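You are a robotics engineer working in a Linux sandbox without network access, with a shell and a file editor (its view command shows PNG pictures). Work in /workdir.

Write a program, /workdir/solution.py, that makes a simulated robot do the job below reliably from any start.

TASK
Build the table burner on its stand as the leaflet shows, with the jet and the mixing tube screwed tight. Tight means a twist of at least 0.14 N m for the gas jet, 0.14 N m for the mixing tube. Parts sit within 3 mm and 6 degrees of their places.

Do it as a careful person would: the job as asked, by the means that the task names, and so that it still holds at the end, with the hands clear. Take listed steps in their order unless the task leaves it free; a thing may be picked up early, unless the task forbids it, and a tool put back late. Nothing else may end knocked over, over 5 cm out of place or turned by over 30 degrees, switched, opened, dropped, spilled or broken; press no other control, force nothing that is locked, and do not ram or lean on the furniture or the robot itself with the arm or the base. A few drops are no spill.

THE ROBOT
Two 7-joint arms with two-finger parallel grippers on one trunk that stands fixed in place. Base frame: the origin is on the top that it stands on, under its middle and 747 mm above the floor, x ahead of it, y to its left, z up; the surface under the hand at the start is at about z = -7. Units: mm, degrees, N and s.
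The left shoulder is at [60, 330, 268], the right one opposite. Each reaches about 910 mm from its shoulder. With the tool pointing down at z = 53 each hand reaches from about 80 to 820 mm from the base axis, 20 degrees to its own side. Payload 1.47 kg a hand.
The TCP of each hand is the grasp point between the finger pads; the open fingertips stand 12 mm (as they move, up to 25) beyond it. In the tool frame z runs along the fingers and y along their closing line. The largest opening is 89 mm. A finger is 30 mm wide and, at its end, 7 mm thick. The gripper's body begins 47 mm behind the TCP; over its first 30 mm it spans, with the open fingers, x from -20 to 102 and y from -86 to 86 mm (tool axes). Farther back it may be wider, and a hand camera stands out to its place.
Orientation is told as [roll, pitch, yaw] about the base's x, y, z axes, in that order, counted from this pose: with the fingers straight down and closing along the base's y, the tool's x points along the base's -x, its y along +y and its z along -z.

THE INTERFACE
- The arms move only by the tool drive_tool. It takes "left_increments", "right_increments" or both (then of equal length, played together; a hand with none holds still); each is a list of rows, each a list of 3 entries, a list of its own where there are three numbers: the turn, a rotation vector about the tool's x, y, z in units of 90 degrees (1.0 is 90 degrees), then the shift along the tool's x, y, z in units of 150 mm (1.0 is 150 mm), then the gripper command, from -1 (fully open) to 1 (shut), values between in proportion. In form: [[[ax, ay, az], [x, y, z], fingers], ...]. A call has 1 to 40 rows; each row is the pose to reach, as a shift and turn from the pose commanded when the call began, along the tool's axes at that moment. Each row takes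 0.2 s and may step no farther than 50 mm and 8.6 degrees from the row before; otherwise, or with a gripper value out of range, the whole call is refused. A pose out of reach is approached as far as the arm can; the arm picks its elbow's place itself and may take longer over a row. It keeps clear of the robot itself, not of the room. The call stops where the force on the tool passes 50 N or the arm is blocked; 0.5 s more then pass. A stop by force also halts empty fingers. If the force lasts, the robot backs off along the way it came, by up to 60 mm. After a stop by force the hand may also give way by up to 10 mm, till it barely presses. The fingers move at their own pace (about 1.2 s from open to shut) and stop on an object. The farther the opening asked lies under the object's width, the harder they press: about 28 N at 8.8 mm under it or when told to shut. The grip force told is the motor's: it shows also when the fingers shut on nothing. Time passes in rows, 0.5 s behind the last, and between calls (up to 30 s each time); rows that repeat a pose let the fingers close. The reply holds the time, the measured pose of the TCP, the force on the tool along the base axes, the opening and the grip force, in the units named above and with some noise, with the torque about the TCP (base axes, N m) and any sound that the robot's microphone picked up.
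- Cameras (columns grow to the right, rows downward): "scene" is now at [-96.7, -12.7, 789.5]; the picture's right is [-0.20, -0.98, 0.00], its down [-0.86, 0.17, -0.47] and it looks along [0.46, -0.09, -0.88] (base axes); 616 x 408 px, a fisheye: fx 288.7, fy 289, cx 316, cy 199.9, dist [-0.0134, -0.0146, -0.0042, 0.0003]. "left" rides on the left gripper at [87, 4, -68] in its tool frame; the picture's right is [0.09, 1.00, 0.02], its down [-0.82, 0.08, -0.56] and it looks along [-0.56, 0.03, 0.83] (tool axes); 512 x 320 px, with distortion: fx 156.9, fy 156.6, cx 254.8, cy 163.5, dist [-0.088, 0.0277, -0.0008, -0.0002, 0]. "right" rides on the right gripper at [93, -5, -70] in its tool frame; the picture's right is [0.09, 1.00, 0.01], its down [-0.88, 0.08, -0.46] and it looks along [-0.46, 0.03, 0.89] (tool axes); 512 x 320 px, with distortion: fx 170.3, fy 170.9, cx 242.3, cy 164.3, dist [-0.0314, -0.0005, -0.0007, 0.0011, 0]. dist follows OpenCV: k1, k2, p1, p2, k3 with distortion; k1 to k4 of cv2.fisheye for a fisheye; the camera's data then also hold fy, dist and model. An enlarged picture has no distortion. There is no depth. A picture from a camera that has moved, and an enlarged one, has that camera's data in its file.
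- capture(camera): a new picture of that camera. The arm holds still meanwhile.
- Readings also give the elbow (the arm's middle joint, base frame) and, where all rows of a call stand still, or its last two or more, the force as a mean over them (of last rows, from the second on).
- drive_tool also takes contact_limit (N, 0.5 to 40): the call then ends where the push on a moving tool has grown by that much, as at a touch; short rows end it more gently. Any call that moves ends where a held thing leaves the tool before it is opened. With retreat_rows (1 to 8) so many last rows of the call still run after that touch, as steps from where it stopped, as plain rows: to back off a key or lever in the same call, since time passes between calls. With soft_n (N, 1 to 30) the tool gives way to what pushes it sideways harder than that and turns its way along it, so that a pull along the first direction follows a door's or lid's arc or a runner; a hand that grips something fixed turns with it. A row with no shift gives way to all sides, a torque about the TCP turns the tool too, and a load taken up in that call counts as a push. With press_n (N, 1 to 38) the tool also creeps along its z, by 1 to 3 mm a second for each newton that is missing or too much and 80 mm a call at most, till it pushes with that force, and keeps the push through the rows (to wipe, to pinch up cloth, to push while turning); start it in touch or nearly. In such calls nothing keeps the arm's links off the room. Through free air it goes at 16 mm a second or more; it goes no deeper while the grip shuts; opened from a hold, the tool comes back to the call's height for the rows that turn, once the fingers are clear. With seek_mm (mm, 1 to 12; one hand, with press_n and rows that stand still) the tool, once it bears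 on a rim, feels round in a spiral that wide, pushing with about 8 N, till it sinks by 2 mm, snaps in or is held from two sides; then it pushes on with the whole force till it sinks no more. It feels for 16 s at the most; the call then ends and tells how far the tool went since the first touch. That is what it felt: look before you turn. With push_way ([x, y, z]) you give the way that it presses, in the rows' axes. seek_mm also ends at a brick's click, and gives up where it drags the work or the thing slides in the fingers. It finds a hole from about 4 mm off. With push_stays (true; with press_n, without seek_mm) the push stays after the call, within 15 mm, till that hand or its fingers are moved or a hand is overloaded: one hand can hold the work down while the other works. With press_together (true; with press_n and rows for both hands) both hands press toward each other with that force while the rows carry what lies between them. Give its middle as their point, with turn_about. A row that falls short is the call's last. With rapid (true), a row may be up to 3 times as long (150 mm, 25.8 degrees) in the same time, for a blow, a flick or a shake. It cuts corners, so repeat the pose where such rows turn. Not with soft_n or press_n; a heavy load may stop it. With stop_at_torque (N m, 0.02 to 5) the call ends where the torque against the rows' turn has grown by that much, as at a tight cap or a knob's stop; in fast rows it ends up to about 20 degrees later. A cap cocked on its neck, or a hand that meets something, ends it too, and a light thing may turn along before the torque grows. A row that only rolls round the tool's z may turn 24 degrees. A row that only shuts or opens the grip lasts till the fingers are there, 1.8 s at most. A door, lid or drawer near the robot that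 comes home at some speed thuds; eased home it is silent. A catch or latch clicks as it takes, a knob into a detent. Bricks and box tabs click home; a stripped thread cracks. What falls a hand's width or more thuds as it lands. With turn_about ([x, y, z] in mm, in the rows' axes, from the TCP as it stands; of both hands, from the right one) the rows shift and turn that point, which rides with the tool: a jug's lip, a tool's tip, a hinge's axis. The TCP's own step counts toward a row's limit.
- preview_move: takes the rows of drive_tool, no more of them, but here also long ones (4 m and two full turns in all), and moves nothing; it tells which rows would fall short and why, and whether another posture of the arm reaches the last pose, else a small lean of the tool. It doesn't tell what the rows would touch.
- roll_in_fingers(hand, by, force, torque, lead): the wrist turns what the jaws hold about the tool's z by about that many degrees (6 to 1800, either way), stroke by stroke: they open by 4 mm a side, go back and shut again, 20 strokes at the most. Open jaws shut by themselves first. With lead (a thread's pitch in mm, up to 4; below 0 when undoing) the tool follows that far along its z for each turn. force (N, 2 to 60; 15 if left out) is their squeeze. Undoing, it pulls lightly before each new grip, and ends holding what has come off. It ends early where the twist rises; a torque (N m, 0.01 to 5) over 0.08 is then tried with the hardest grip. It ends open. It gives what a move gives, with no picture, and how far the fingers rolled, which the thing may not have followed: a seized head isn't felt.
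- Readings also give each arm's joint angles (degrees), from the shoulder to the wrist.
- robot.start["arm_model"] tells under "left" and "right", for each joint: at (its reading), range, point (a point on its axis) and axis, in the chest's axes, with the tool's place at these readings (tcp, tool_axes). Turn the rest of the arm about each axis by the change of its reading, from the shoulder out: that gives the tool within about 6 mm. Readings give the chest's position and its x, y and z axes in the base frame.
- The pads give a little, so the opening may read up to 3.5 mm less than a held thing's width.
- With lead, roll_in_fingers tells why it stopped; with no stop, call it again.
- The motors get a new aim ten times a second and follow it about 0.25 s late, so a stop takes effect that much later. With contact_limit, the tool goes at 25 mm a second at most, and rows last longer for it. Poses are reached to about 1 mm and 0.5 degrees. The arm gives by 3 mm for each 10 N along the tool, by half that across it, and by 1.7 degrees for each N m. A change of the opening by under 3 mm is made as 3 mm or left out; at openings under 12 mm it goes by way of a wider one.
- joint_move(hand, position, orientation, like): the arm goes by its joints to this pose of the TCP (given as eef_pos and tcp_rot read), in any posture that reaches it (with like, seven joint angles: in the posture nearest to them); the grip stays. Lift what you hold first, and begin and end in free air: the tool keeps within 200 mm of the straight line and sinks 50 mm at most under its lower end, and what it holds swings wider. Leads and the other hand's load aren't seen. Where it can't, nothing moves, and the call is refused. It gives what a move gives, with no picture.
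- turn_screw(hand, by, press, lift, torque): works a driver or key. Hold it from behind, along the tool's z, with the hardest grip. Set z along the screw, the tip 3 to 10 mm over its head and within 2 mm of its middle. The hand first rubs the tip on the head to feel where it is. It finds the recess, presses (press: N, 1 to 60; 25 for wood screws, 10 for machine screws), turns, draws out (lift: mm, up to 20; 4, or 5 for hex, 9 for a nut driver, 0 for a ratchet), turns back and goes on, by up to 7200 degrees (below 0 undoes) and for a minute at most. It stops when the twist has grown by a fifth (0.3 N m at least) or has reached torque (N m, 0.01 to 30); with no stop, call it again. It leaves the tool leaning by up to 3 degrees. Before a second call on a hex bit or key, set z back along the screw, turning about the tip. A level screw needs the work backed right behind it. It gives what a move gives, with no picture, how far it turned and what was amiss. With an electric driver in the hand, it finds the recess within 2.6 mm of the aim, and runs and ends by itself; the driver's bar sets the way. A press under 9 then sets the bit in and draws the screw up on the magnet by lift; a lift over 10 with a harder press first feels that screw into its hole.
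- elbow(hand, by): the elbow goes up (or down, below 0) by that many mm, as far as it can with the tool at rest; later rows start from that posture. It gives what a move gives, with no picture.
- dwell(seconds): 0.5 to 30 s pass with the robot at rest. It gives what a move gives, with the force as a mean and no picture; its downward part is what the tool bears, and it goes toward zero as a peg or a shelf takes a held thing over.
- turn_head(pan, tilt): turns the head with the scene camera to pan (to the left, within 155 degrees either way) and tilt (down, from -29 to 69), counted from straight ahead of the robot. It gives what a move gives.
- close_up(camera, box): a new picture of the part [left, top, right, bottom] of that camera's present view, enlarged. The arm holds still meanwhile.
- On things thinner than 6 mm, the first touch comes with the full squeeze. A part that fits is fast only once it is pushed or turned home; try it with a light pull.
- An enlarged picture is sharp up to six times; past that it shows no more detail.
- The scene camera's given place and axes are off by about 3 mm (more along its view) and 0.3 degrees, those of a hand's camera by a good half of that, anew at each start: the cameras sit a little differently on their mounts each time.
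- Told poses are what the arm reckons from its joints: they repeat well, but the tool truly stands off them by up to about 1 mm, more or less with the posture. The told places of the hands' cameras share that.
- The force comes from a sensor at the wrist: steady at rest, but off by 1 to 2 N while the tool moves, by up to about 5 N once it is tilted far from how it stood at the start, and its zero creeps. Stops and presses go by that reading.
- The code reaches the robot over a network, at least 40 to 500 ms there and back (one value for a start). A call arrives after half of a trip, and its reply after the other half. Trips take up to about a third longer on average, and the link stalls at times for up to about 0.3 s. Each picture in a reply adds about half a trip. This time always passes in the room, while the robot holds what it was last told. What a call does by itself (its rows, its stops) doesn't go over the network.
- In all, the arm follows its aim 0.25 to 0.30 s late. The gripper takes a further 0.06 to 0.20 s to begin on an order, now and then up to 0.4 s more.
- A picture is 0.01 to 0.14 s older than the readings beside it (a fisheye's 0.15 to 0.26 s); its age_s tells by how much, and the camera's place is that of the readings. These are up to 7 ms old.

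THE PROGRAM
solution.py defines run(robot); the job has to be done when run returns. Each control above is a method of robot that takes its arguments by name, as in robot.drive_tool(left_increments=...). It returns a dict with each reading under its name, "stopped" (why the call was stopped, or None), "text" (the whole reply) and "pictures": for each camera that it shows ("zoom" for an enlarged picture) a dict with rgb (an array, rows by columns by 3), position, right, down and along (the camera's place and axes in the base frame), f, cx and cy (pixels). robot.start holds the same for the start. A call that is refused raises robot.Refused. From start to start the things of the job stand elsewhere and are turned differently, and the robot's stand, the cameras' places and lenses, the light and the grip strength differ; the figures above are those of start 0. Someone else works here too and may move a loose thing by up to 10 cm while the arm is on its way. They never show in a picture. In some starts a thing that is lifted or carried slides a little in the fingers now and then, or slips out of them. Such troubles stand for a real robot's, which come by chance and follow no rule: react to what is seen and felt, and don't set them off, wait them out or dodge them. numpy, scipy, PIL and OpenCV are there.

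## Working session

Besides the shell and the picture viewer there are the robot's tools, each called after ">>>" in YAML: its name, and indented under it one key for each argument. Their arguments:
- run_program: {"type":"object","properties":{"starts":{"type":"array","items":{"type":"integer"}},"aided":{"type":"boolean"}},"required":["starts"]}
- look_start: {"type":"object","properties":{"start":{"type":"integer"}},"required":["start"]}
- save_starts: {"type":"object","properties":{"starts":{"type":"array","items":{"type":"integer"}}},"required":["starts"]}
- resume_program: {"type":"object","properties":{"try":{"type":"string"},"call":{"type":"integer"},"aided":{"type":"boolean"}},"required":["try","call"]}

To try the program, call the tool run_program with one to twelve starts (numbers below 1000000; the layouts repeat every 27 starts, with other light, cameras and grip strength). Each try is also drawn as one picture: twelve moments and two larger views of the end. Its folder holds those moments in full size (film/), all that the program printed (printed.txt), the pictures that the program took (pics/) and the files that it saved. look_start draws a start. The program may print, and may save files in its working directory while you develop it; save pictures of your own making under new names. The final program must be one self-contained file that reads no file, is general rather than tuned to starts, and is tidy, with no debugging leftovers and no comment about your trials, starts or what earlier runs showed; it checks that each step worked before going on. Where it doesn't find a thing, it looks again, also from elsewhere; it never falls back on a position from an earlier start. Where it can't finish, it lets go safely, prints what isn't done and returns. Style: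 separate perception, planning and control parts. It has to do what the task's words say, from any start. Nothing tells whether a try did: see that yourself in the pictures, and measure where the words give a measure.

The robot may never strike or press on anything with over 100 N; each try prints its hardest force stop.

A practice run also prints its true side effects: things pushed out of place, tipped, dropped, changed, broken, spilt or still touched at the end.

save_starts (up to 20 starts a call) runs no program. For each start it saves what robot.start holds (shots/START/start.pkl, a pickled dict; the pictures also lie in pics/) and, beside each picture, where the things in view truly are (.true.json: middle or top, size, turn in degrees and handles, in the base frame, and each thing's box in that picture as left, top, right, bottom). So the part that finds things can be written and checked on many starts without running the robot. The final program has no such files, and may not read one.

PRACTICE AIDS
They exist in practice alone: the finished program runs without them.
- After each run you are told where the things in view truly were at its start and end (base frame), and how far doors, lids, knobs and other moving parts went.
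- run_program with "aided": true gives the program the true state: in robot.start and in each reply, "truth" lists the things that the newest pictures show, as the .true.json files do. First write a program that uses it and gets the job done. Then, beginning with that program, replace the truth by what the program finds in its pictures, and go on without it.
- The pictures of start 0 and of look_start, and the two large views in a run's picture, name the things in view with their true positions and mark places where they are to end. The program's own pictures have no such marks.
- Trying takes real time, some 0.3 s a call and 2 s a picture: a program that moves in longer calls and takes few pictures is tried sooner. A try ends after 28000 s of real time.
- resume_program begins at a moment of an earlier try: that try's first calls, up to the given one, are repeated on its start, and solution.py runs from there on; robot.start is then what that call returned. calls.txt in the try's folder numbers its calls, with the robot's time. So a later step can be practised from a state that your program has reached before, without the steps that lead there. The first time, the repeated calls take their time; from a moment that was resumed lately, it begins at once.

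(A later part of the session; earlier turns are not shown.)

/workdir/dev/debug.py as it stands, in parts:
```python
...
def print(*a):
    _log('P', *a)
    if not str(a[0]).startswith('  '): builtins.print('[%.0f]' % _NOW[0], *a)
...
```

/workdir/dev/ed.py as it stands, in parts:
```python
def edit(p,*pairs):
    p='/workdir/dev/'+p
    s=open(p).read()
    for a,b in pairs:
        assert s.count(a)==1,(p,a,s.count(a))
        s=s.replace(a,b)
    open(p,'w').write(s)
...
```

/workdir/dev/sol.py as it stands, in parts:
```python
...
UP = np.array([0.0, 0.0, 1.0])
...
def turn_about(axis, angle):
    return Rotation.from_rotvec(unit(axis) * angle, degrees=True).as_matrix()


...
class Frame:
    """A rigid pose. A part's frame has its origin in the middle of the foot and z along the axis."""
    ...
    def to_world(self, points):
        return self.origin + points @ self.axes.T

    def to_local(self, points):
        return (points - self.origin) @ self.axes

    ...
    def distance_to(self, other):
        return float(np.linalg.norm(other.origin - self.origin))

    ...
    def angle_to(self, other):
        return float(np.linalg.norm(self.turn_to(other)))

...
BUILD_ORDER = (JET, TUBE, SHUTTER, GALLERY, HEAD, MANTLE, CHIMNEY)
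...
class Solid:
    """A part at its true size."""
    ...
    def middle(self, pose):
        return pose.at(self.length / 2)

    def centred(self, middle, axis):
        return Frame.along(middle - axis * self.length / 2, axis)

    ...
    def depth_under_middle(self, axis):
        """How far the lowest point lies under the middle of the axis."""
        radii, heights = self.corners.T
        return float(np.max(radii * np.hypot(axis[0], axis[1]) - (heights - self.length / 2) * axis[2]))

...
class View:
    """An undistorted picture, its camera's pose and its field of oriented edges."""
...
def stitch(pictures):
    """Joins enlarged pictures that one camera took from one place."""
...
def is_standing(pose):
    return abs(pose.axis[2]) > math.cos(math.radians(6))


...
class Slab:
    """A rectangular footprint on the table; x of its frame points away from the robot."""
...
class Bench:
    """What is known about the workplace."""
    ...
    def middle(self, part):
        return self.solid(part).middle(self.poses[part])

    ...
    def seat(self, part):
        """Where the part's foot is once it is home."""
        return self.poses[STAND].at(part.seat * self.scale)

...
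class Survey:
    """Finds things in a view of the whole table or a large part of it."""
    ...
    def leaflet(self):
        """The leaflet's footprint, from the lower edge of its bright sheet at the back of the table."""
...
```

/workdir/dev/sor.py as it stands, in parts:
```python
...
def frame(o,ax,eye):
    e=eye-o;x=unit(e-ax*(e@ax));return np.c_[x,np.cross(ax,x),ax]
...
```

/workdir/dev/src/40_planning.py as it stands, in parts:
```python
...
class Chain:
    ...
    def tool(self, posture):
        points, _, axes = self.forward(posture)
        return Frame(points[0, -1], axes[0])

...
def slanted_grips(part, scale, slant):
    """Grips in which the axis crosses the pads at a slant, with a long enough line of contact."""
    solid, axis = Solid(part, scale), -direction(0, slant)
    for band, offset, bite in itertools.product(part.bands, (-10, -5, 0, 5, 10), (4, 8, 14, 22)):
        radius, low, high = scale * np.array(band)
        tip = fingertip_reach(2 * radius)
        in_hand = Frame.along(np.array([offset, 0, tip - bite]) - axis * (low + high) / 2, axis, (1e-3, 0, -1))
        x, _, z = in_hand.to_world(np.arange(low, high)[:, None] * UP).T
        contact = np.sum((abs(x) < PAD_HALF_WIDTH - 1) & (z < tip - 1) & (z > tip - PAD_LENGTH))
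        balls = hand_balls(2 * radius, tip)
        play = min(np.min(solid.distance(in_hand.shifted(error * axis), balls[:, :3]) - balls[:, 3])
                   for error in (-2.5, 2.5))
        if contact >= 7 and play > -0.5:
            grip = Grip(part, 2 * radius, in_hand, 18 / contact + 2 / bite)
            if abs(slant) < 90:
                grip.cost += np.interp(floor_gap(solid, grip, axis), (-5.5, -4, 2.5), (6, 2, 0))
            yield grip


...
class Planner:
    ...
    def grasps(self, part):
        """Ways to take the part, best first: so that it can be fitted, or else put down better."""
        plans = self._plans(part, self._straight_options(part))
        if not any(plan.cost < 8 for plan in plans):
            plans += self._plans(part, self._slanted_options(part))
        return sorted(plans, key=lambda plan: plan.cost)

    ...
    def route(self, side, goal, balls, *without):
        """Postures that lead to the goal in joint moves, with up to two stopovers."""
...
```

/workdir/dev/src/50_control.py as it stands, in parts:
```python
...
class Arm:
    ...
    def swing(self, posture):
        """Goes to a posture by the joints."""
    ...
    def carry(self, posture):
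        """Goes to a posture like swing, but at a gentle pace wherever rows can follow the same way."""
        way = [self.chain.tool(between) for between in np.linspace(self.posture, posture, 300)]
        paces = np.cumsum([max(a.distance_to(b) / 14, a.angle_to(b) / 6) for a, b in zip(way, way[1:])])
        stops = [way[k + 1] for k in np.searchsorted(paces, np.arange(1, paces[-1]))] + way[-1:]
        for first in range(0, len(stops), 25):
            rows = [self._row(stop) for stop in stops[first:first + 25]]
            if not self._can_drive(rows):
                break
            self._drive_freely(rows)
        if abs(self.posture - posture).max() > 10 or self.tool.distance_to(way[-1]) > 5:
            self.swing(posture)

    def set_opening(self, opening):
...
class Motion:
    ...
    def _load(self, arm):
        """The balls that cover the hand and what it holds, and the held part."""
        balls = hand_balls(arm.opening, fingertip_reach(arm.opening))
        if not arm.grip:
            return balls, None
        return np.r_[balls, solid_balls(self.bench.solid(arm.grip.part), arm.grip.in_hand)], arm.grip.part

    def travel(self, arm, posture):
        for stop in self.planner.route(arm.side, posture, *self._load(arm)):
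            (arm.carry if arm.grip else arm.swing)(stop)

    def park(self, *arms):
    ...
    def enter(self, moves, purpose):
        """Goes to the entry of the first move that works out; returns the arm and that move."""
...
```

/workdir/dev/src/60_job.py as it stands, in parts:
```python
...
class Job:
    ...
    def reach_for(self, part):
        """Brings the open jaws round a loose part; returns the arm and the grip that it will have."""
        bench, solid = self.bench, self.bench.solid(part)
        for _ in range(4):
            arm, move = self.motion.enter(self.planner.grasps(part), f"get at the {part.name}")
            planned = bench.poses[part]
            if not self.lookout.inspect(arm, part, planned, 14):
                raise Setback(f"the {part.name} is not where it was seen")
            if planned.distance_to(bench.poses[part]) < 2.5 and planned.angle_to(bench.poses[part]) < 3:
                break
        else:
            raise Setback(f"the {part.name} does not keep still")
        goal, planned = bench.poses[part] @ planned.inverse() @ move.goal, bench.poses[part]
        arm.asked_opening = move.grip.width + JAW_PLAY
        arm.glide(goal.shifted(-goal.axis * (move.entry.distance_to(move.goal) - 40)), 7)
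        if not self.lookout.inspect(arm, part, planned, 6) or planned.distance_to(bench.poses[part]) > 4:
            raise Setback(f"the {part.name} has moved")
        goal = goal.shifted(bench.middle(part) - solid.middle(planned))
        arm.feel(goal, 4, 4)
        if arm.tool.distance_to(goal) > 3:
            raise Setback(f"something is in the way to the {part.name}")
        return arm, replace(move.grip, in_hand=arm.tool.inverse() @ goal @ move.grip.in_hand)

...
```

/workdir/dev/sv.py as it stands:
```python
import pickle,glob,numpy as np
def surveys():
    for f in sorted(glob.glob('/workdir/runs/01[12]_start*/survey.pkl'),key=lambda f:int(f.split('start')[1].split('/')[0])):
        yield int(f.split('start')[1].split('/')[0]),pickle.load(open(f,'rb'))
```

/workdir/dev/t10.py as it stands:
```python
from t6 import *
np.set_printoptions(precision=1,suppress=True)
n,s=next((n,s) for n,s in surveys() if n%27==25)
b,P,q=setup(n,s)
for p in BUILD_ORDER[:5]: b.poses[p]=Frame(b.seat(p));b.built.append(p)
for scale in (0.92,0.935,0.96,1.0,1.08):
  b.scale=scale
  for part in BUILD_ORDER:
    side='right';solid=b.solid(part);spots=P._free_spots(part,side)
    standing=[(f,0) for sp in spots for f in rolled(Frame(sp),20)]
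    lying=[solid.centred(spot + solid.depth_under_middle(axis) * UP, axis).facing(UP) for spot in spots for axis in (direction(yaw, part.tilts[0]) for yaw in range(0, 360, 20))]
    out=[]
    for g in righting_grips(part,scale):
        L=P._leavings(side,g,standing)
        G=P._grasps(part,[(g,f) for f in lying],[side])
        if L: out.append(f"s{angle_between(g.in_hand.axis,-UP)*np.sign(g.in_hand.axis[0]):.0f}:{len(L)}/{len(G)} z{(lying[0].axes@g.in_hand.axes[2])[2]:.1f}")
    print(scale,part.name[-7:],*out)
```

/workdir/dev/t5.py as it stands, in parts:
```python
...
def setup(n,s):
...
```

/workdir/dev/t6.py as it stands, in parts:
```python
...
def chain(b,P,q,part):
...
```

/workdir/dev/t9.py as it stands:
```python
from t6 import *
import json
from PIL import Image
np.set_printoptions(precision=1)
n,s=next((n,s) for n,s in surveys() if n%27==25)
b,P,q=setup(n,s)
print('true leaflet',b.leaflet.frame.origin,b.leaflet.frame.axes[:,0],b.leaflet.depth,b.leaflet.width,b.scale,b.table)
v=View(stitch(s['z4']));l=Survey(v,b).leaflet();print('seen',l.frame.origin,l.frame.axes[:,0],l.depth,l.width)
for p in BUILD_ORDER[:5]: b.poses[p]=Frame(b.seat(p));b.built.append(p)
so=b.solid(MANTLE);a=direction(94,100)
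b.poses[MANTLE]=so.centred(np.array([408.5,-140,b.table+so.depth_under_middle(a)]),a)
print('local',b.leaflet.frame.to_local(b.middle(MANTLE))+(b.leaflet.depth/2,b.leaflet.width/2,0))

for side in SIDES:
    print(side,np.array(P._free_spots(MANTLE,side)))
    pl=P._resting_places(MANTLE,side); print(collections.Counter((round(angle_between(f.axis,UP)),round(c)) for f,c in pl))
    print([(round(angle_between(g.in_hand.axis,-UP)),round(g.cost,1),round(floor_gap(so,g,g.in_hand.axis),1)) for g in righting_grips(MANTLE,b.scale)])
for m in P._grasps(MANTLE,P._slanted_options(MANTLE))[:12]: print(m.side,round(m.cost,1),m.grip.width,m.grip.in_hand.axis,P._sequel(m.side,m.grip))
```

```bash
cd /workdir/dev; export OMP_NUM_THREADS=1 OPENBLAS_NUM_THREADS=1; cat > /tmp/e.py <<'E'
from ed import *
edit('src/40_planning.py',("(-5.5, -4, 2.5), (6, 2, 0))","(-5.5, -4, 2.5), (10, 2, 0))"))
edit('src/50_control.py',
('''        """Goes to a posture like swing, but at a gentle pace wherever rows can follow the same way."""''',
 '''        """Follows the way of a swing at a gentle pace, as far as rows can; tells whether that led to the posture."""'''),
('''        if abs(self.posture - posture).max() > 10 or self.tool.distance_to(way[-1]) > 5:
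            self.swing(posture)
''','''        return abs(self.posture - posture).max() < 10 and self.tool.distance_to(way[-1]) < 5
'''),
('''    def travel(self, arm, posture):
        for stop in self.planner.route(arm.side, posture, *self._load(arm)):
            (arm.carry if arm.grip else arm.swing)(stop)
''','''    def travel(self, arm, posture, gently=True):
        """Goes to a posture by a clear route; with a load gently, wherever that is possible."""
        for stop in self.planner.route(arm.side, posture, *self._load(arm)):
            if not (arm.grip and gently):
                arm.swing(stop)
            elif not arm.carry(stop):
                self.travel(arm, stop, gently=False)
'''))
edit('src/60_job.py',
('''        for _ in range(4):
            arm, move = self.motion.enter(self.planner.grasps(part)''','''        for leeway in (2.5, 3.5, 4.5, 5.5):
            arm, move = self.motion.enter(self.planner.grasps(part)'''),
("if planned.distance_to(bench.poses[part]) < 2.5 and planned.angle_to(bench.poses[part]) < 3:",
 "if max(planned.distance_to(bench.poses[part]), 0.8 * planned.angle_to(bench.poses[part])) < leeway:"))
E
python3 /tmp/e.py 2>&1 || PYTHONPATH=. python3 /tmp/e.py; ./build.sh; python3 t10.py | grep -E "mantle|jet"; cat src/35_survey.py | sed -n 1,215p | grep -n "def leaflet" ; cat t5.py | head -40
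```

```text
Traceback (most recent call last):
  File "/tmp/e.py", line 1, in <module>
    from ed import *
ModuleNotFoundError: No module named 'ed'
0.92 gas jet s71:9/48 z-0.9 s45:32/0 z-0.7 s35:41/0 z-0.6 s27:46/0 z-0.5
0.92  mantle s75:6/42 z-0.9 s68:13/40 z-0.8 s55:16/0 z-0.7 s45:32/0 z-0.6 s37:40/0 z-0.5
0.935 gas jet s71:9/49 z-0.9 s45:32/0 z-0.7 s35:41/0 z-0.6 s27:46/0 z-0.5
0.935  mantle s75:6/42 z-0.9 s68:13/39 z-0.8 s55:16/0 z-0.7 s45:32/0 z-0.6 s37:39/0 z-0.5
0.96 gas jet s71:9/49 z-0.9 s65:10/40 z-0.9 s45:32/0 z-0.7 s35:41/0 z-0.6 s27:46/0 z-0.5
0.96  mantle s75:6/41 z-0.9 s68:13/37 z-0.8 s55:16/0 z-0.7 s45:32/0 z-0.6 s37:39/0 z-0.5
1.0 gas jet s71:9/49 z-0.9 s65:10/40 z-0.9 s45:32/0 z-0.7 s35:40/0 z-0.6 s27:46/0 z-0.5 s-27:41/8 z-0.5
1.0  mantle s75:6/42 z-0.9 s68:13/37 z-0.8 s55:16/0 z-0.7 s45:32/0 z-0.6 s37:39/0 z-0.5
1.08 gas jet s71:9/45 z-0.9 s65:10/37 z-0.9 s45:31/0 z-0.7 s35:39/0 z-0.6 s27:44/0 z-0.5 s-27:41/8 z-0.5
1.08  mantle s75:6/42 z-0.9 s68:13/37 z-0.8 s55:15/0 z-0.7 s45:31/0 z-0.6 s37:37/0 z-0.5 s-37:30/6 z-0.5
113:    def leaflet(self):
from sol import *
from sv import surveys
import time,pickle,sys
np.set_printoptions(precision=0,suppress=True,linewidth=200)
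GT=pickle.load(open('gt.pkl','rb'))
def setup(n,s):
    v=View(stitch(s['z4']));T={t['name']:t for t in s['truth']}
    b=Bench();b.scale=T['burner stand']['size'][0]/124;b.table=T['burner stand']['foot_top_z'][0]
    L=T['table burner leaflet'];b.leaflet=Slab(Frame(np.r_[L['centre'][:2],b.table],turn_about(UP,L['yaw']+90)),L['size'][1],L['size'][0])
    b.boards=[Slab(Frame(np.r_[B['centre'][:2],b.table],turn_about(UP,B['yaw'])),200*b.scale,200*b.scale) for B in [x for x in s['truth'] if 'board' in x['name']][-2:]]
    off=np.r_[(GT[n,STAND.name][0]-T['burner stand']['centre'])[:2],0]
    S=Survey(v,b)
    for part in (STAND,)+BUILD_ORDER:
        t=T[part.name];a=GT[n,part.name][1];a=direction(math.degrees(math.atan2(a[1],a[0])),t['tilt']);so=b.solid(part);c=np.array(t['centre'],float)
        lvl=c[2]-so.depth_under_middle(a)-b.table
        if abs(lvl)<2: c[2]-=lvl
        elif abs(lvl-10*b.scale)<2: c[2]-=lvl-10*b.scale
        b.poses[part]=so.centred(c,a);S.account_for(part,Frame.along(*GT[n,part.name]))
    for part in (RING,PEG): b.poses[part]=max(S.sightings(part,[0]),key=lambda x:x.score).pose.shifted(-off)
    st=s['start'];ch={sd:Chain(st['arm_model'][sd],Frame(np.array(st['chest position']))) for sd in SIDES}
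    q={sd:np.array(s[sd][sd+'_joint angles']) for sd in SIDES}
    return b,Planner(b,ch,q.get),q
if __name__=='__main__':
  for n,s in itertools.islice(surveys(),int(sys.argv[1]),None,2):
    b,P,q=setup(n,s);line=[]
    for part in BUILD_ORDER:
        t0=time.time();m=next(iter(P.grasps(part)),None);t1=time.time()
        if m is None: print(n,part.name,'NONE',round(t1-t0,1));continue
        rs=[]
        if 1:
            try: r=len(P.route(m.side,m.posture,hand_balls(89,12)))
            except Setback: r='X'
        old=dict(b.poses);b.built=list(BUILD_ORDER[:BUILD_ORDER.index(part)])
        f=P.fittings(m.side,m.grip) if m.grip.for_fitting else P.set_downs(m.side,m.grip)
        sw=P.in_the_sweep(part) if part.threaded else []
        b.poses[part]=Frame(b.seat(part))
        sh=f' sh{P.screw_holds(part)[0].cost:.1f}' if part.threaded else ''
        b.built.append(part)
        if sw: print(n,part.name,'SWEEP',[p.name for p in sw])
        if m.grip.for_fitting and m.cost<5.5 and r!='X' and f: line.append(f'{m.side[0]}{m.cost:.1f}/{f[0].cost:.1f}{sh}');continue
```

```bash
cd /workdir/dev; cat src/35_survey.py
```

```text
@dataclass
class Slab:
    """A rectangular footprint on the table; x of its frame points away from the robot."""
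    frame: Frame
    depth: float
    width: float

    def outside_by(self, points):
        local = self.frame.to_local(points)
        return np.maximum(abs(local[..., 0]) - self.depth / 2, abs(local[..., 1]) - self.width / 2)


class Bench:
    """What is known about the workplace."""

    def __init__(self):
        self.scale, self.table = 1.0, -5.0
        self.boards, self.leaflet = [], None
        self.poses, self.built = {}, []

    def solid(self, part):
        return Solid(part, self.scale)

    def middle(self, part):
        return self.solid(part).middle(self.poses[part])

    def others(self, *parts):
        """The solids and poses of all things but these."""
        return [(self.solid(other), pose) for other, pose in self.poses.items() if other not in parts]

    def seat(self, part):
        """Where the part's foot is once it is home."""
        return self.poses[STAND].at(part.seat * self.scale)

    def mouth(self, part):
        """The middle of its host's top, where the part's foot has to enter."""
        return self.seat(part.host) + self.solid(part.host).length * UP

    def burner_top(self):
        return max(self.seat(part)[2] + self.solid(part).length for part in (STAND, *self.built))

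    def move_stand(self, foot):
        shift = (foot - self.poses[STAND].origin) * (1, 1, 0)
        for part in (STAND, *self.built):
            self.poses[part] = self.poses[part].shifted(shift)

    def is_over_seat(self, part, height):
        """Whether the part stands straight on the burner's axis, no more than height over its seat."""
        pose = self.poses.get(part)
        if pose is None:
            return False
        (x, y, z), lean = pose.origin - self.seat(part), angle_between(pose.axis, UP)
        return math.hypot(x, y) < 4.5 + lean / 2 and -4.5 < z < height and lean < part.lean

    def is_seated(self, part):
        return self.is_over_seat(part, 2.5)

    def is_placed(self, part):
        """Whether the part is seated, or stands on its thread."""
        return self.is_over_seat(part, self.mouth(part)[2] - self.seat(part)[2] - 1 if part.threaded else 4)

    def is_possible(self, part, pose):
        """Whether the part could rest there: sunk into nothing, and not afloat."""
        solid = self.solid(part)
        middle = solid.middle(pose)
        clearance = min(self.solid(other).distance(self.poses[other], middle) for other in (STAND, *self.built))
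        if clearance < 0:
            return pose.origin[2] > self.seat(part)[2] - 4.5
        height = middle[2] - solid.depth_under_middle(pose.axis) - self.table
        return height > -8 and (height < 32 or clearance < solid.extent)

    def ground(self, points):
        """The height of the table or board under each point."""
        on_board = np.zeros(points.shape[:-1], bool)
        for board in self.boards:
            on_board |= board.outside_by(points) < 0
        return self.table + on_board * BOARD_HEIGHT * self.scale


class Survey:
    """Finds things in a view of the whole table or a large part of it."""
    REGION = ((40, 680), (-660, 660))
    STEP, TILE, SHORTLIST = 2.5, 80.0, 18
    LEAST, SURE = 0.28, 0.42        # scores

    def __init__(self, view, bench):
        self.view, self.bench, self.tints = view, bench, view.tints()
        x, y = np.meshgrid(*(np.arange(low, high, self.STEP) for low, high in self.REGION))
        spots = np.c_[x.ravel(), y.ravel(), np.full(x.size, bench.table)]
        self.spots = spots[view.shows(spots)]
        self.pixel = view.pixel_size(self.spots.mean(0))
        self.unexplained = np.ones(view.ridges.shape, np.float32)

    def _patches(self, mask, height):
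        """The convex outlines, on a level plane, of the mask's large patches; largest first."""
        kernel = np.ones((round(14 / self.pixel) | 1,) * 2, np.uint8)
        mask = cv2.medianBlur(mask.astype(np.uint8), 5)
        mask = cv2.morphologyEx(cv2.morphologyEx(mask, cv2.MORPH_CLOSE, kernel), cv2.MORPH_OPEN, kernel)
        contours, _ = cv2.findContours(mask, cv2.RETR_EXTERNAL, cv2.CHAIN_APPROX_SIMPLE)
        return [self.view.cast(cv2.approxPolyDP(cv2.convexHull(contour), 6, True)[:, 0], height)
                for contour in sorted(contours, key=cv2.contourArea, reverse=True)
                if cv2.contourArea(contour) * self.pixel ** 2 > 100 ** 2]

    def boards(self):
        felt = (self.tints[..., 1] - self.tints[..., 0] > 0.15) & (self.tints[..., 2] < 0)
        side, found = BOARD_SIDE * self.bench.scale, []
        for outline in self._patches(felt, self.bench.table + BOARD_HEIGHT):
            centre, size, angle = cv2.minAreaRect(outline[:, :2].astype(np.float32))
            if 0.6 * side < min(size) and max(size) < 1.4 * side:
                found.append(Slab(Frame(np.r_[centre, self.bench.table], turn_about(UP, angle)), side, side))
        return found

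    def leaflet(self):
        """The leaflet's footprint, from the lower edge of its bright sheet at the back of the table."""
        back = self.spots[(self.spots[:, 0] > self.REGION[0][1] - 120) & (abs(self.spots[:, 1]) < 200)]
        paper = np.percentile(self.tints[self.view.index(back)][:, 2], 75)
        for outline in self._patches(self.tints[..., 2] > 0.7 * paper, self.bench.table):
            spans = np.roll(outline, -1, 0) - outline
            middles = outline + spans / 2
            for k in np.flatnonzero(middles[:, 0] < outline[:, 0].mean()):
                width = np.linalg.norm(spans[k])
                if 250 < width < 550 and abs(spans[k, 1]) > 0.9 * width and middles[k, 0] > 300:
                    away = unit(np.cross(spans[k], UP)) * np.sign(spans[k, 1])
                    front = Frame.along(middles[k], UP, away)
                    corners = front.to_local(outline)
                    ends = corners[corners[:, 0] < 25, 1]
                    width = np.ptp(ends)
                    centre = front.to_world(np.array([LEAFLET_DEPTH * width, ends.min() + ends.max(), 0]) / 2)
                    return Slab(Frame(centre, front.axes), LEAFLET_DEPTH * width, width)
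        return None

    def account_for(self, part, pose):
        """Takes a found thing's edges out of later searches."""
        points, _ = self.bench.solid(part).edges(pose, self.view.eye, 3.0)
        cv2.fillConvexPoly(self.unexplained, cv2.convexHull(np.int32(self.view.project(points) + 0.5)), 0)

    def skip_unchanged(self, earlier):
        """Takes all that looks as it did in an earlier view from the same place out of later searches."""
        changed = np.uint8(abs(self.tints - earlier.tints()).max(2) > 0.07)
        self.unexplained *= cv2.dilate(cv2.erode(changed, np.ones((3, 3))), np.ones((13, 13)))

    def _likely_spots(self, solid, suited, count):
        """The places round which the picture has the most edges on suited pixels."""
        window = (round(2.4 * solid.radius / self.pixel) | 1,) * 2
        evidence = cv2.blur(edge_strength(self.view.ridges, solid.faint_edge) * suited, window)
        spots = self.spots[self.bench.leaflet.outside_by(self.spots) > 0]
        spots[:, 2] = self.bench.ground(spots)
        strengths = evidence[self.view.index(spots + UP * min(solid.radius, solid.length / 2))]
        return spots[np.argsort(-strengths)[:np.clip(np.sum(strengths > 1e-4), 1, count)]]

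    def _grounded(self, solid, pose):
        """Slides a standing pose along the line of sight until it rests on a board, or else on the table."""
        bench, middle = self.bench, solid.middle(pose)
        on_board, on_table = (self.view.cast(self.view.project(middle[None]), bench.table + rise + solid.length / 2)[0]
                              for rise in (BOARD_HEIGHT * bench.scale, 0))
        borne = any(board.outside_by(on_board) < solid.radius / 2 for board in bench.boards)
        return pose.shifted((on_board if borne else on_table) - middle)

    def check(self, part, pose):
        """Fits the part from a pose, and scores it by its edges and its colour."""
        solid = self.bench.solid(part)
        sighting = fit(self.view, solid, pose, (5, 0.5, 0.1 if is_standing(pose) else 8))
        middle = solid.middle(sighting.pose)
        points, _ = solid.edges(sighting.pose, self.view.eye, 2.0)
        tint = np.median(self.tints[self.view.index(middle + 0.85 * (points - middle))], axis=0)
        return Sighting(self._grounded(solid, sighting.pose) if is_standing(pose) else sighting.pose,
                        sighting.score * float(0.5 + 0.5 * likeness(tint, part)))

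    def sightings(self, part, tilts):
        """The best matches for the part at any of the tilts."""
        solid = self.bench.solid(part)
        axes = resting_axes(solid, tilts)
        suited = np.float32(likeness(self.tints, part)) * self.unexplained
        self.view.attend(cv2.dilate(np.minimum(0.3 * self.unexplained + 1.5 * suited, 1), np.ones((3, 3))))
        spots = self._likely_spots(solid, suited, 4000 if len(axes) > 1 else 20000)
        tiles = np.floor(spots[:, :2] / self.TILE) @ (1, 1000)
        scanned = []
        for tile in np.unique(tiles):
            hits = [hit for axis in axes for hit in
                    scan(self.view, solid, axis, spots[tiles == tile] + UP * solid.depth_under_middle(axis), self.STEP)]
            scanned += sorted(hits, key=lambda hit: -hit[0])[:self.SHORTLIST // 3]
        return [self.check(part, pose) for pose in shortlist(solid, scanned, self.SHORTLIST)]

    def suspects(self, part, count):
        """Up to so many poses, well apart, at which the part may lie; the likeliest first."""
        for other, pose in self.bench.poses.items():
            if other is not STAND:
                self.account_for(other, pose)
        poses = []
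        while len(poses) < count:
            sighting = best_of(self.sightings(part, (0,)) + self.sightings(part, part.tilts))
            if sighting.score < 0.8 * self.LEAST:
                break
            poses.append(sighting.pose)
            self.account_for(part, sighting.pose)
        return poses

    def find(self, part):
        """The likeliest sighting of the part. A thing that is still in its last place is not searched for."""
        known, found = self.bench.poses.get(part), []
        if known:
            again = self.check(part, known)
            if again.pose.distance_to(known) < 6:
                found.append(Sighting(known, again.score))
                if again.score > self.SURE:
                    return found[0]
        found += self.sightings(part, (0,))
        if part.tilts and best_of(found).score < 0.6:
            found += [Sighting(lying.pose, 0.9 * lying.score) for lying in self.sightings(part, part.tilts)]
        return best_of(found)
```

```bash
cd /workdir/dev; export OMP_NUM_THREADS=1 OPENBLAS_NUM_THREADS=1; cat > t12.py <<'E'
from sol import *
from sv import surveys
np.set_printoptions(precision=0,suppress=True)
for n,s in surveys():
    T={t['name']:t for t in s['truth']};L=T['table burner leaflet']
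    b=Bench();b.table=T['burner stand']['foot_top_z'][0]
    true=Slab(Frame(np.r_[L['centre'][:2],b.table],turn_about(UP,L['yaw']+90)),L['size'][1],L['size'][0])
    l=Survey(View(stitch(s['z4'])),b).leaflet()
    c=l.frame.to_world(np.array([(-l.depth,sd*l.width,0) for sd in (-1,1)])/2)
    e=true.frame.to_local(c)*np.sign(true.frame.axes[0,0])-np.array([(-true.depth,sd*true.width,0) for sd in (-1,1)])/2
    print(n,e[:,:2].ravel(),L['size'],end=' ; ')
E
python3 t12.py; python3 t9.py | tail -12
```

```text
0 [ 7. -3. 11. -4.] [452.0, 207.0, 286.0] ; 1 [ 0. -0.  2.  0.] [413.0, 189.0, 261.0] ; 3 [ 9. -5. 10. -7.] [427.0, 196.0, 270.0] ; 4 [ 8. -0.  9.  0.] [423.0, 194.0, 267.0] ; 5 [-1.  6.  4.  4.] [430.0, 197.0, 272.0] ; 6 [10.  1.  7. -2.] [434.0, 199.0, 274.0] ; 7 [ 2. -1.  4. -3.] [388.0, 178.0, 245.0] ; 8 [ 5. -1.  8. -3.] [431.0, 198.0, 272.0] ; 9 [-1. 10. -0.  8.] [437.0, 200.0, 276.0] ; 10 [19. -5. 20. -2.] [443.0, 203.0, 280.0] ; 11 [ 4.  3.  4. -1.] [414.0, 190.0, 262.0] ; 13 [-5.  2.  1. -1.] [454.0, 208.0, 287.0] ; 42 [ 5. 27.  8.  0.] [425.0, 195.0, 269.0] ; 43 [10.  1. 13.  3.] [409.0, 187.0, 258.0] ; 45 [ 9.  5. 15.  2.] [444.0, 204.0, 280.0] ; 46 [6. 8. 8. 6.] [436.0, 200.0, 275.0] ; 47 [ 3. -2.  8. -1.] [421.0, 193.0, 266.0] ; 49 [ 1. -1.  6. -3.] [408.0, 187.0, 258.0] ; 50 [-1.  1.  1. -2.] [389.0, 178.0, 246.0] ; 51 [11.  1. 12.  4.] [408.0, 187.0, 258.0] ; 52 [11.  2. 16.  4.] [440.0, 202.0, 278.0] ; 53 [17. -3. 14.  2.] [429.0, 197.0, 271.0] ; left 10.5 50.407561141814014 [-0.   1.   0.2] (np.float64(24.250258707353005), False)
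right 11.0 50.407561141814014 [-0.   1.   0.2] (np.float64(23.601278966722024), False)
right 12.4 28.064516129032256 [0.9 0.  0.4] (np.float64(25.328496744077174), False)
left 12.6 28.064516129032256 [-0.9 -0.   0.4] (np.float64(26.77739720916883), False)
right 12.7 28.064516129032256 [-0.9 -0.   0.4] (np.float64(25.492826676478238), False)
left 12.9 28.064516129032256 [0.9 0.  0.4] (np.float64(26.41552479066488), False)
right 14.1 28.064516129032256 [0.8 0.  0.6] (np.float64(26.38619051188427), False)
right 14.2 28.064516129032256 [1.  0.  0.2] (np.float64(22.474465207599906), False)
right 14.2 28.064516129032256 [-0.8 -0.   0.6] (np.float64(26.378806451792673), False)
left 14.3 28.064516129032256 [-1.  -0.   0.2] (np.float64(24.149352707327427), False)
right 14.5 28.064516129032256 [0.9 0.  0.4] (np.float64(22.69606400055397), False)
right 14.5 28.064516129032256 [-1.  -0.   0.2] (np.float64(22.714508847618486), False)
```

```bash
cd /workdir/dev; export OMP_NUM_THREADS=1 OPENBLAS_NUM_THREADS=1; cat > t13.py <<'E'
from t6 import *
sc=float(sys.argv[1])
for n,s in surveys():
    b,P,q=setup(n,s)
    old=b.scale; new={}
    for p,pose in b.poses.items():
        so=Solid(p,old);c=so.middle(pose);lvl=(c[2]-so.depth_under_middle(pose.axis)-b.table)*sc/old
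        s2=Solid(p,sc);c[2]=b.table+lvl+s2.depth_under_middle(pose.axis);new[p]=s2.centred(c,pose.axis)
    b.scale=sc;b.poses=new
    for part in BUILD_ORDER:
        if not is_standing(b.poses[part]): print(n,part.name[-4:],chain(b,P,q,part),flush=True)
        b.poses[part]=Frame(b.seat(part));b.built.append(part)
E
(python3 t13.py 0.92 > /tmp/a.txt &  python3 t13.py 1.08 > /tmp/b.txt; wait); cat /tmp/a.txt; echo; cat /tmp/b.txt; grep -h "CAL" ../runs/*/log.txt 2>/dev/null | sed 's/.*scale //' | cut -c1-5 | sort -n | sed -n '1,3p;$p'; ls ..
```

```text
0 tube l c9.5 w15 s35 l63 5s >0(2.4) | r c2.7 w20 s0 l0 0s
1 tube l c7.4 w15 s77 l-25 5s >0(3.1) | l c3.0 w20 s0 l0 0s
1 lery l c4.3 w53 s26 l19 4s
3 tube l c9.1 w15 s77 l-25 9s >0(3.4) | r c3.1 w20 s0 l0 0s
4 tube r c6.6 w15 s67 l-12 5s >0(3.0) | r c3.2 w20 s0 l0 0s
5 tube l c8.9 w20 s31 l55 5s >0(2.9) | l c2.6 w20 s0 l0 0s
6 tube r c12.4 w15 s46 l63 11s >0(2.6) | l c2.7 w20 s0 l0 0s
6 mney l c4.8 w46 s27 l63 7s
7 tube l c12.2 w20 s35 l64 6s >0(3.4) | l c2.6 w20 s0 l0 0s
8 tube l c14.0 w15 s98 l0 8s >98(10.6) | l c8.1 w20 s35 l63 4s >0(3.4) | l c2.3 w20 s0 l0 0s
9 tube r c14.2 w20 s113 l-12 9s >98(10.4) | r c7.6 w20 s35 l63 4s >0(3.6) | l c2.8 w20 s0 l0 0s
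10 tube r c8.6 w15 s43 l55 5s >0(2.8) | r c2.6 w20 s0 l0 0s
10 mney l c5.9 w46 s27 l63 7s
11 tube r c8.7 w20 s35 l55 6s >0(3.4) | r c2.3 w20 s0 l0 0s
13 tube l c16.3 w20 s98 l15 4s >98(10.3) | l c7.5 w20 s35 l63 6s >0(3.4) | r c2.7 w20 s0 l0 0s
13 lery l c5.5 w53 s26 l19 6s
13 head l c14.8 w20 s71 l-19 6s >0(8.6) | r c3.7 w20 s0 l0 0s
42 tube l c14.4 w20 s35 l64 10s >0(3.5) | l c2.6 w20 s0 l0 0s
42 lery l c5.5 w53 s10 l-35 5s
43 tube r c8.5 w15 s87 l0 5s >0(4.2) | r c3.1 w20 s0 l0 0s
43 mney l c5.7 w46 s78 l-12 5s >0(2.9) | l c2.7 w46 s0 l0 0s
45 tube l c14.6 w20 s110 l-12 5s >98(10.9) | l c7.9 w20 s35 l63 6s >0(3.8) | r c2.9 w20 s0 l0 0s
46 tube r c8.9 w15 s43 l55 8s >0(2.5) | r c2.6 w20 s0 l0 0s
46 mney l c7.6 w46 s71 l24 8s >0(2.6) | l c2.5 w46 s0 l0 0s
47 tube l c10.4 w15 s43 l55 4s >0(2.7) | l c2.7 w20 s0 l0 0s
49 tube r c15.9 w20 s110 l12 7s >98(12.0) | r c9.1 w15 s43 l55 3s >0(3.2) | r c2.8 w20 s0 l0 0s
50 tube l c10.0 w20 s77 l-32 6s >0(3.3) | l c2.7 w20 s0 l0 0s
51 tube l c9.3 w15 s43 l55 8s >0(2.9) | l c2.5 w20 s0 l0 0s
52 tube l c16.9 w20 s98 l-15 5s >98(11.4) | l c8.3 w20 s35 l63 4s >0(3.6) | r c2.8 w20 s0 l0 0s
53 tube r c14.1 w15 s98 l0 9s >98(10.6) | r c7.9 w20 s35 l63 3s >0(3.4) | r c2.4 w20 s0 l0 0s

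0 tube l c9.4 w17 s35 l63 6s >0(2.5) | l c2.3 w24 s0 l0 0s
1 tube l c6.9 w17 s77 l-25 7s >0(3.0) | l c2.9 w24 s0 l0 0s
1 lery l c4.0 w62 s26 l19 4s
3 tube l c7.8 w17 s70 l-32 11s >0(2.9) | l c2.8 w24 s0 l0 0s
4 tube r c6.2 w17 s67 l-12 6s >0(3.0) | r c3.1 w24 s0 l0 0s
5 tube r c8.2 w17 s61 l-25 4s >0(3.0) | l c2.8 w24 s0 l0 0s
6 tube r c11.9 w17 s46 l64 14s >0(2.2) | l c2.6 w24 s0 l0 0s
6 mney l c4.6 w54 s27 l63 5s
7 tube l c10.3 w24 s35 l64 7s >0(2.6) | l c2.5 w24 s0 l0 0s
8 tube l c13.1 w17 s98 l0 9s >98(9.6) | l c6.8 w24 s35 l63 6s >0(2.7) | l c2.3 w24 s0 l0 0s
9 tube r c12.9 w24 s101 l0 11s >98(9.7) | r c6.6 w24 s35 l63 6s >0(2.7) | l c2.7 w24 s0 l0 0s
10 tube r c8.3 w24 s73 l-25 6s >0(4.0) | r c3.6 w24 s0 l0 0s
10 mney l c5.4 w54 s27 l63 7s
11 tube r c7.7 w24 s35 l55 7s >0(2.6) | r c2.3 w24 s0 l0 0s
13 tube l c14.4 w24 s98 l15 5s >98(9.7) | l c7.6 w24 s35 l63 4s >0(2.6) | l c2.4 w24 s0 l0 0s
13 lery l c5.2 w62 s26 l19 6s
13 head l c9.0 w24 s71 l-19 6s >0(4.9) | r c3.3 w24 s0 l0 0s
42 tube l c13.9 w32 s110 l-12 11s >98(9.8) | l c6.9 w24 s35 l63 5s >0(2.8) | l c2.4 w24 s0 l0 0s
42 lery l c5.2 w62 s10 l-35 5s
43 tube r c8.0 w17 s87 l0 6s >0(4.5) | r c3.0 w24 s0 l0 0s
43 mney l c5.7 w54 s78 l-12 5s >0(2.8) | l c2.6 w54 s0 l0 0s
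45 tube l c13.0 w24 s98 l0 8s >98(9.9) | l c7.2 w24 s73 l-25 7s >0(3.3) | r c2.8 w24 s0 l0 0s
46 tube r c7.9 w24 s73 l-25 9s >0(3.4) | r c3.0 w24 s0 l0 0s
46 mney l c7.2 w54 s71 l24 8s >0(2.2) | l c2.4 w54 s0 l0 0s
47 tube l c11.2 w17 s43 l55 7s >0(2.8) | l c2.9 w24 s0 l0 0s
49 tube l c13.1 w24 s73 l-25 9s >0(4.0) | r c2.6 w24 s0 l0 0s
50 tube l c11.3 w17 s84 l-25 8s >0(3.6) | l c2.8 w24 s0 l0 0s
51 tube l c8.4 w17 s86 l-12 8s >0(4.4) | r c3.5 w24 s0 l0 0s
52 tube l c12.8 w17 s86 l-12 7s >0(5.9) | l c4.0 w24 s0 l0 0s
53 tube r c9.3 w24 s73 l-25 9s >0(4.9) | r c3.1 w24 s0 l0 0s
0.927
0.931
0.935
1.077
dev
pics
runs
shots
show.py
show2.py
solution.py
start0
```

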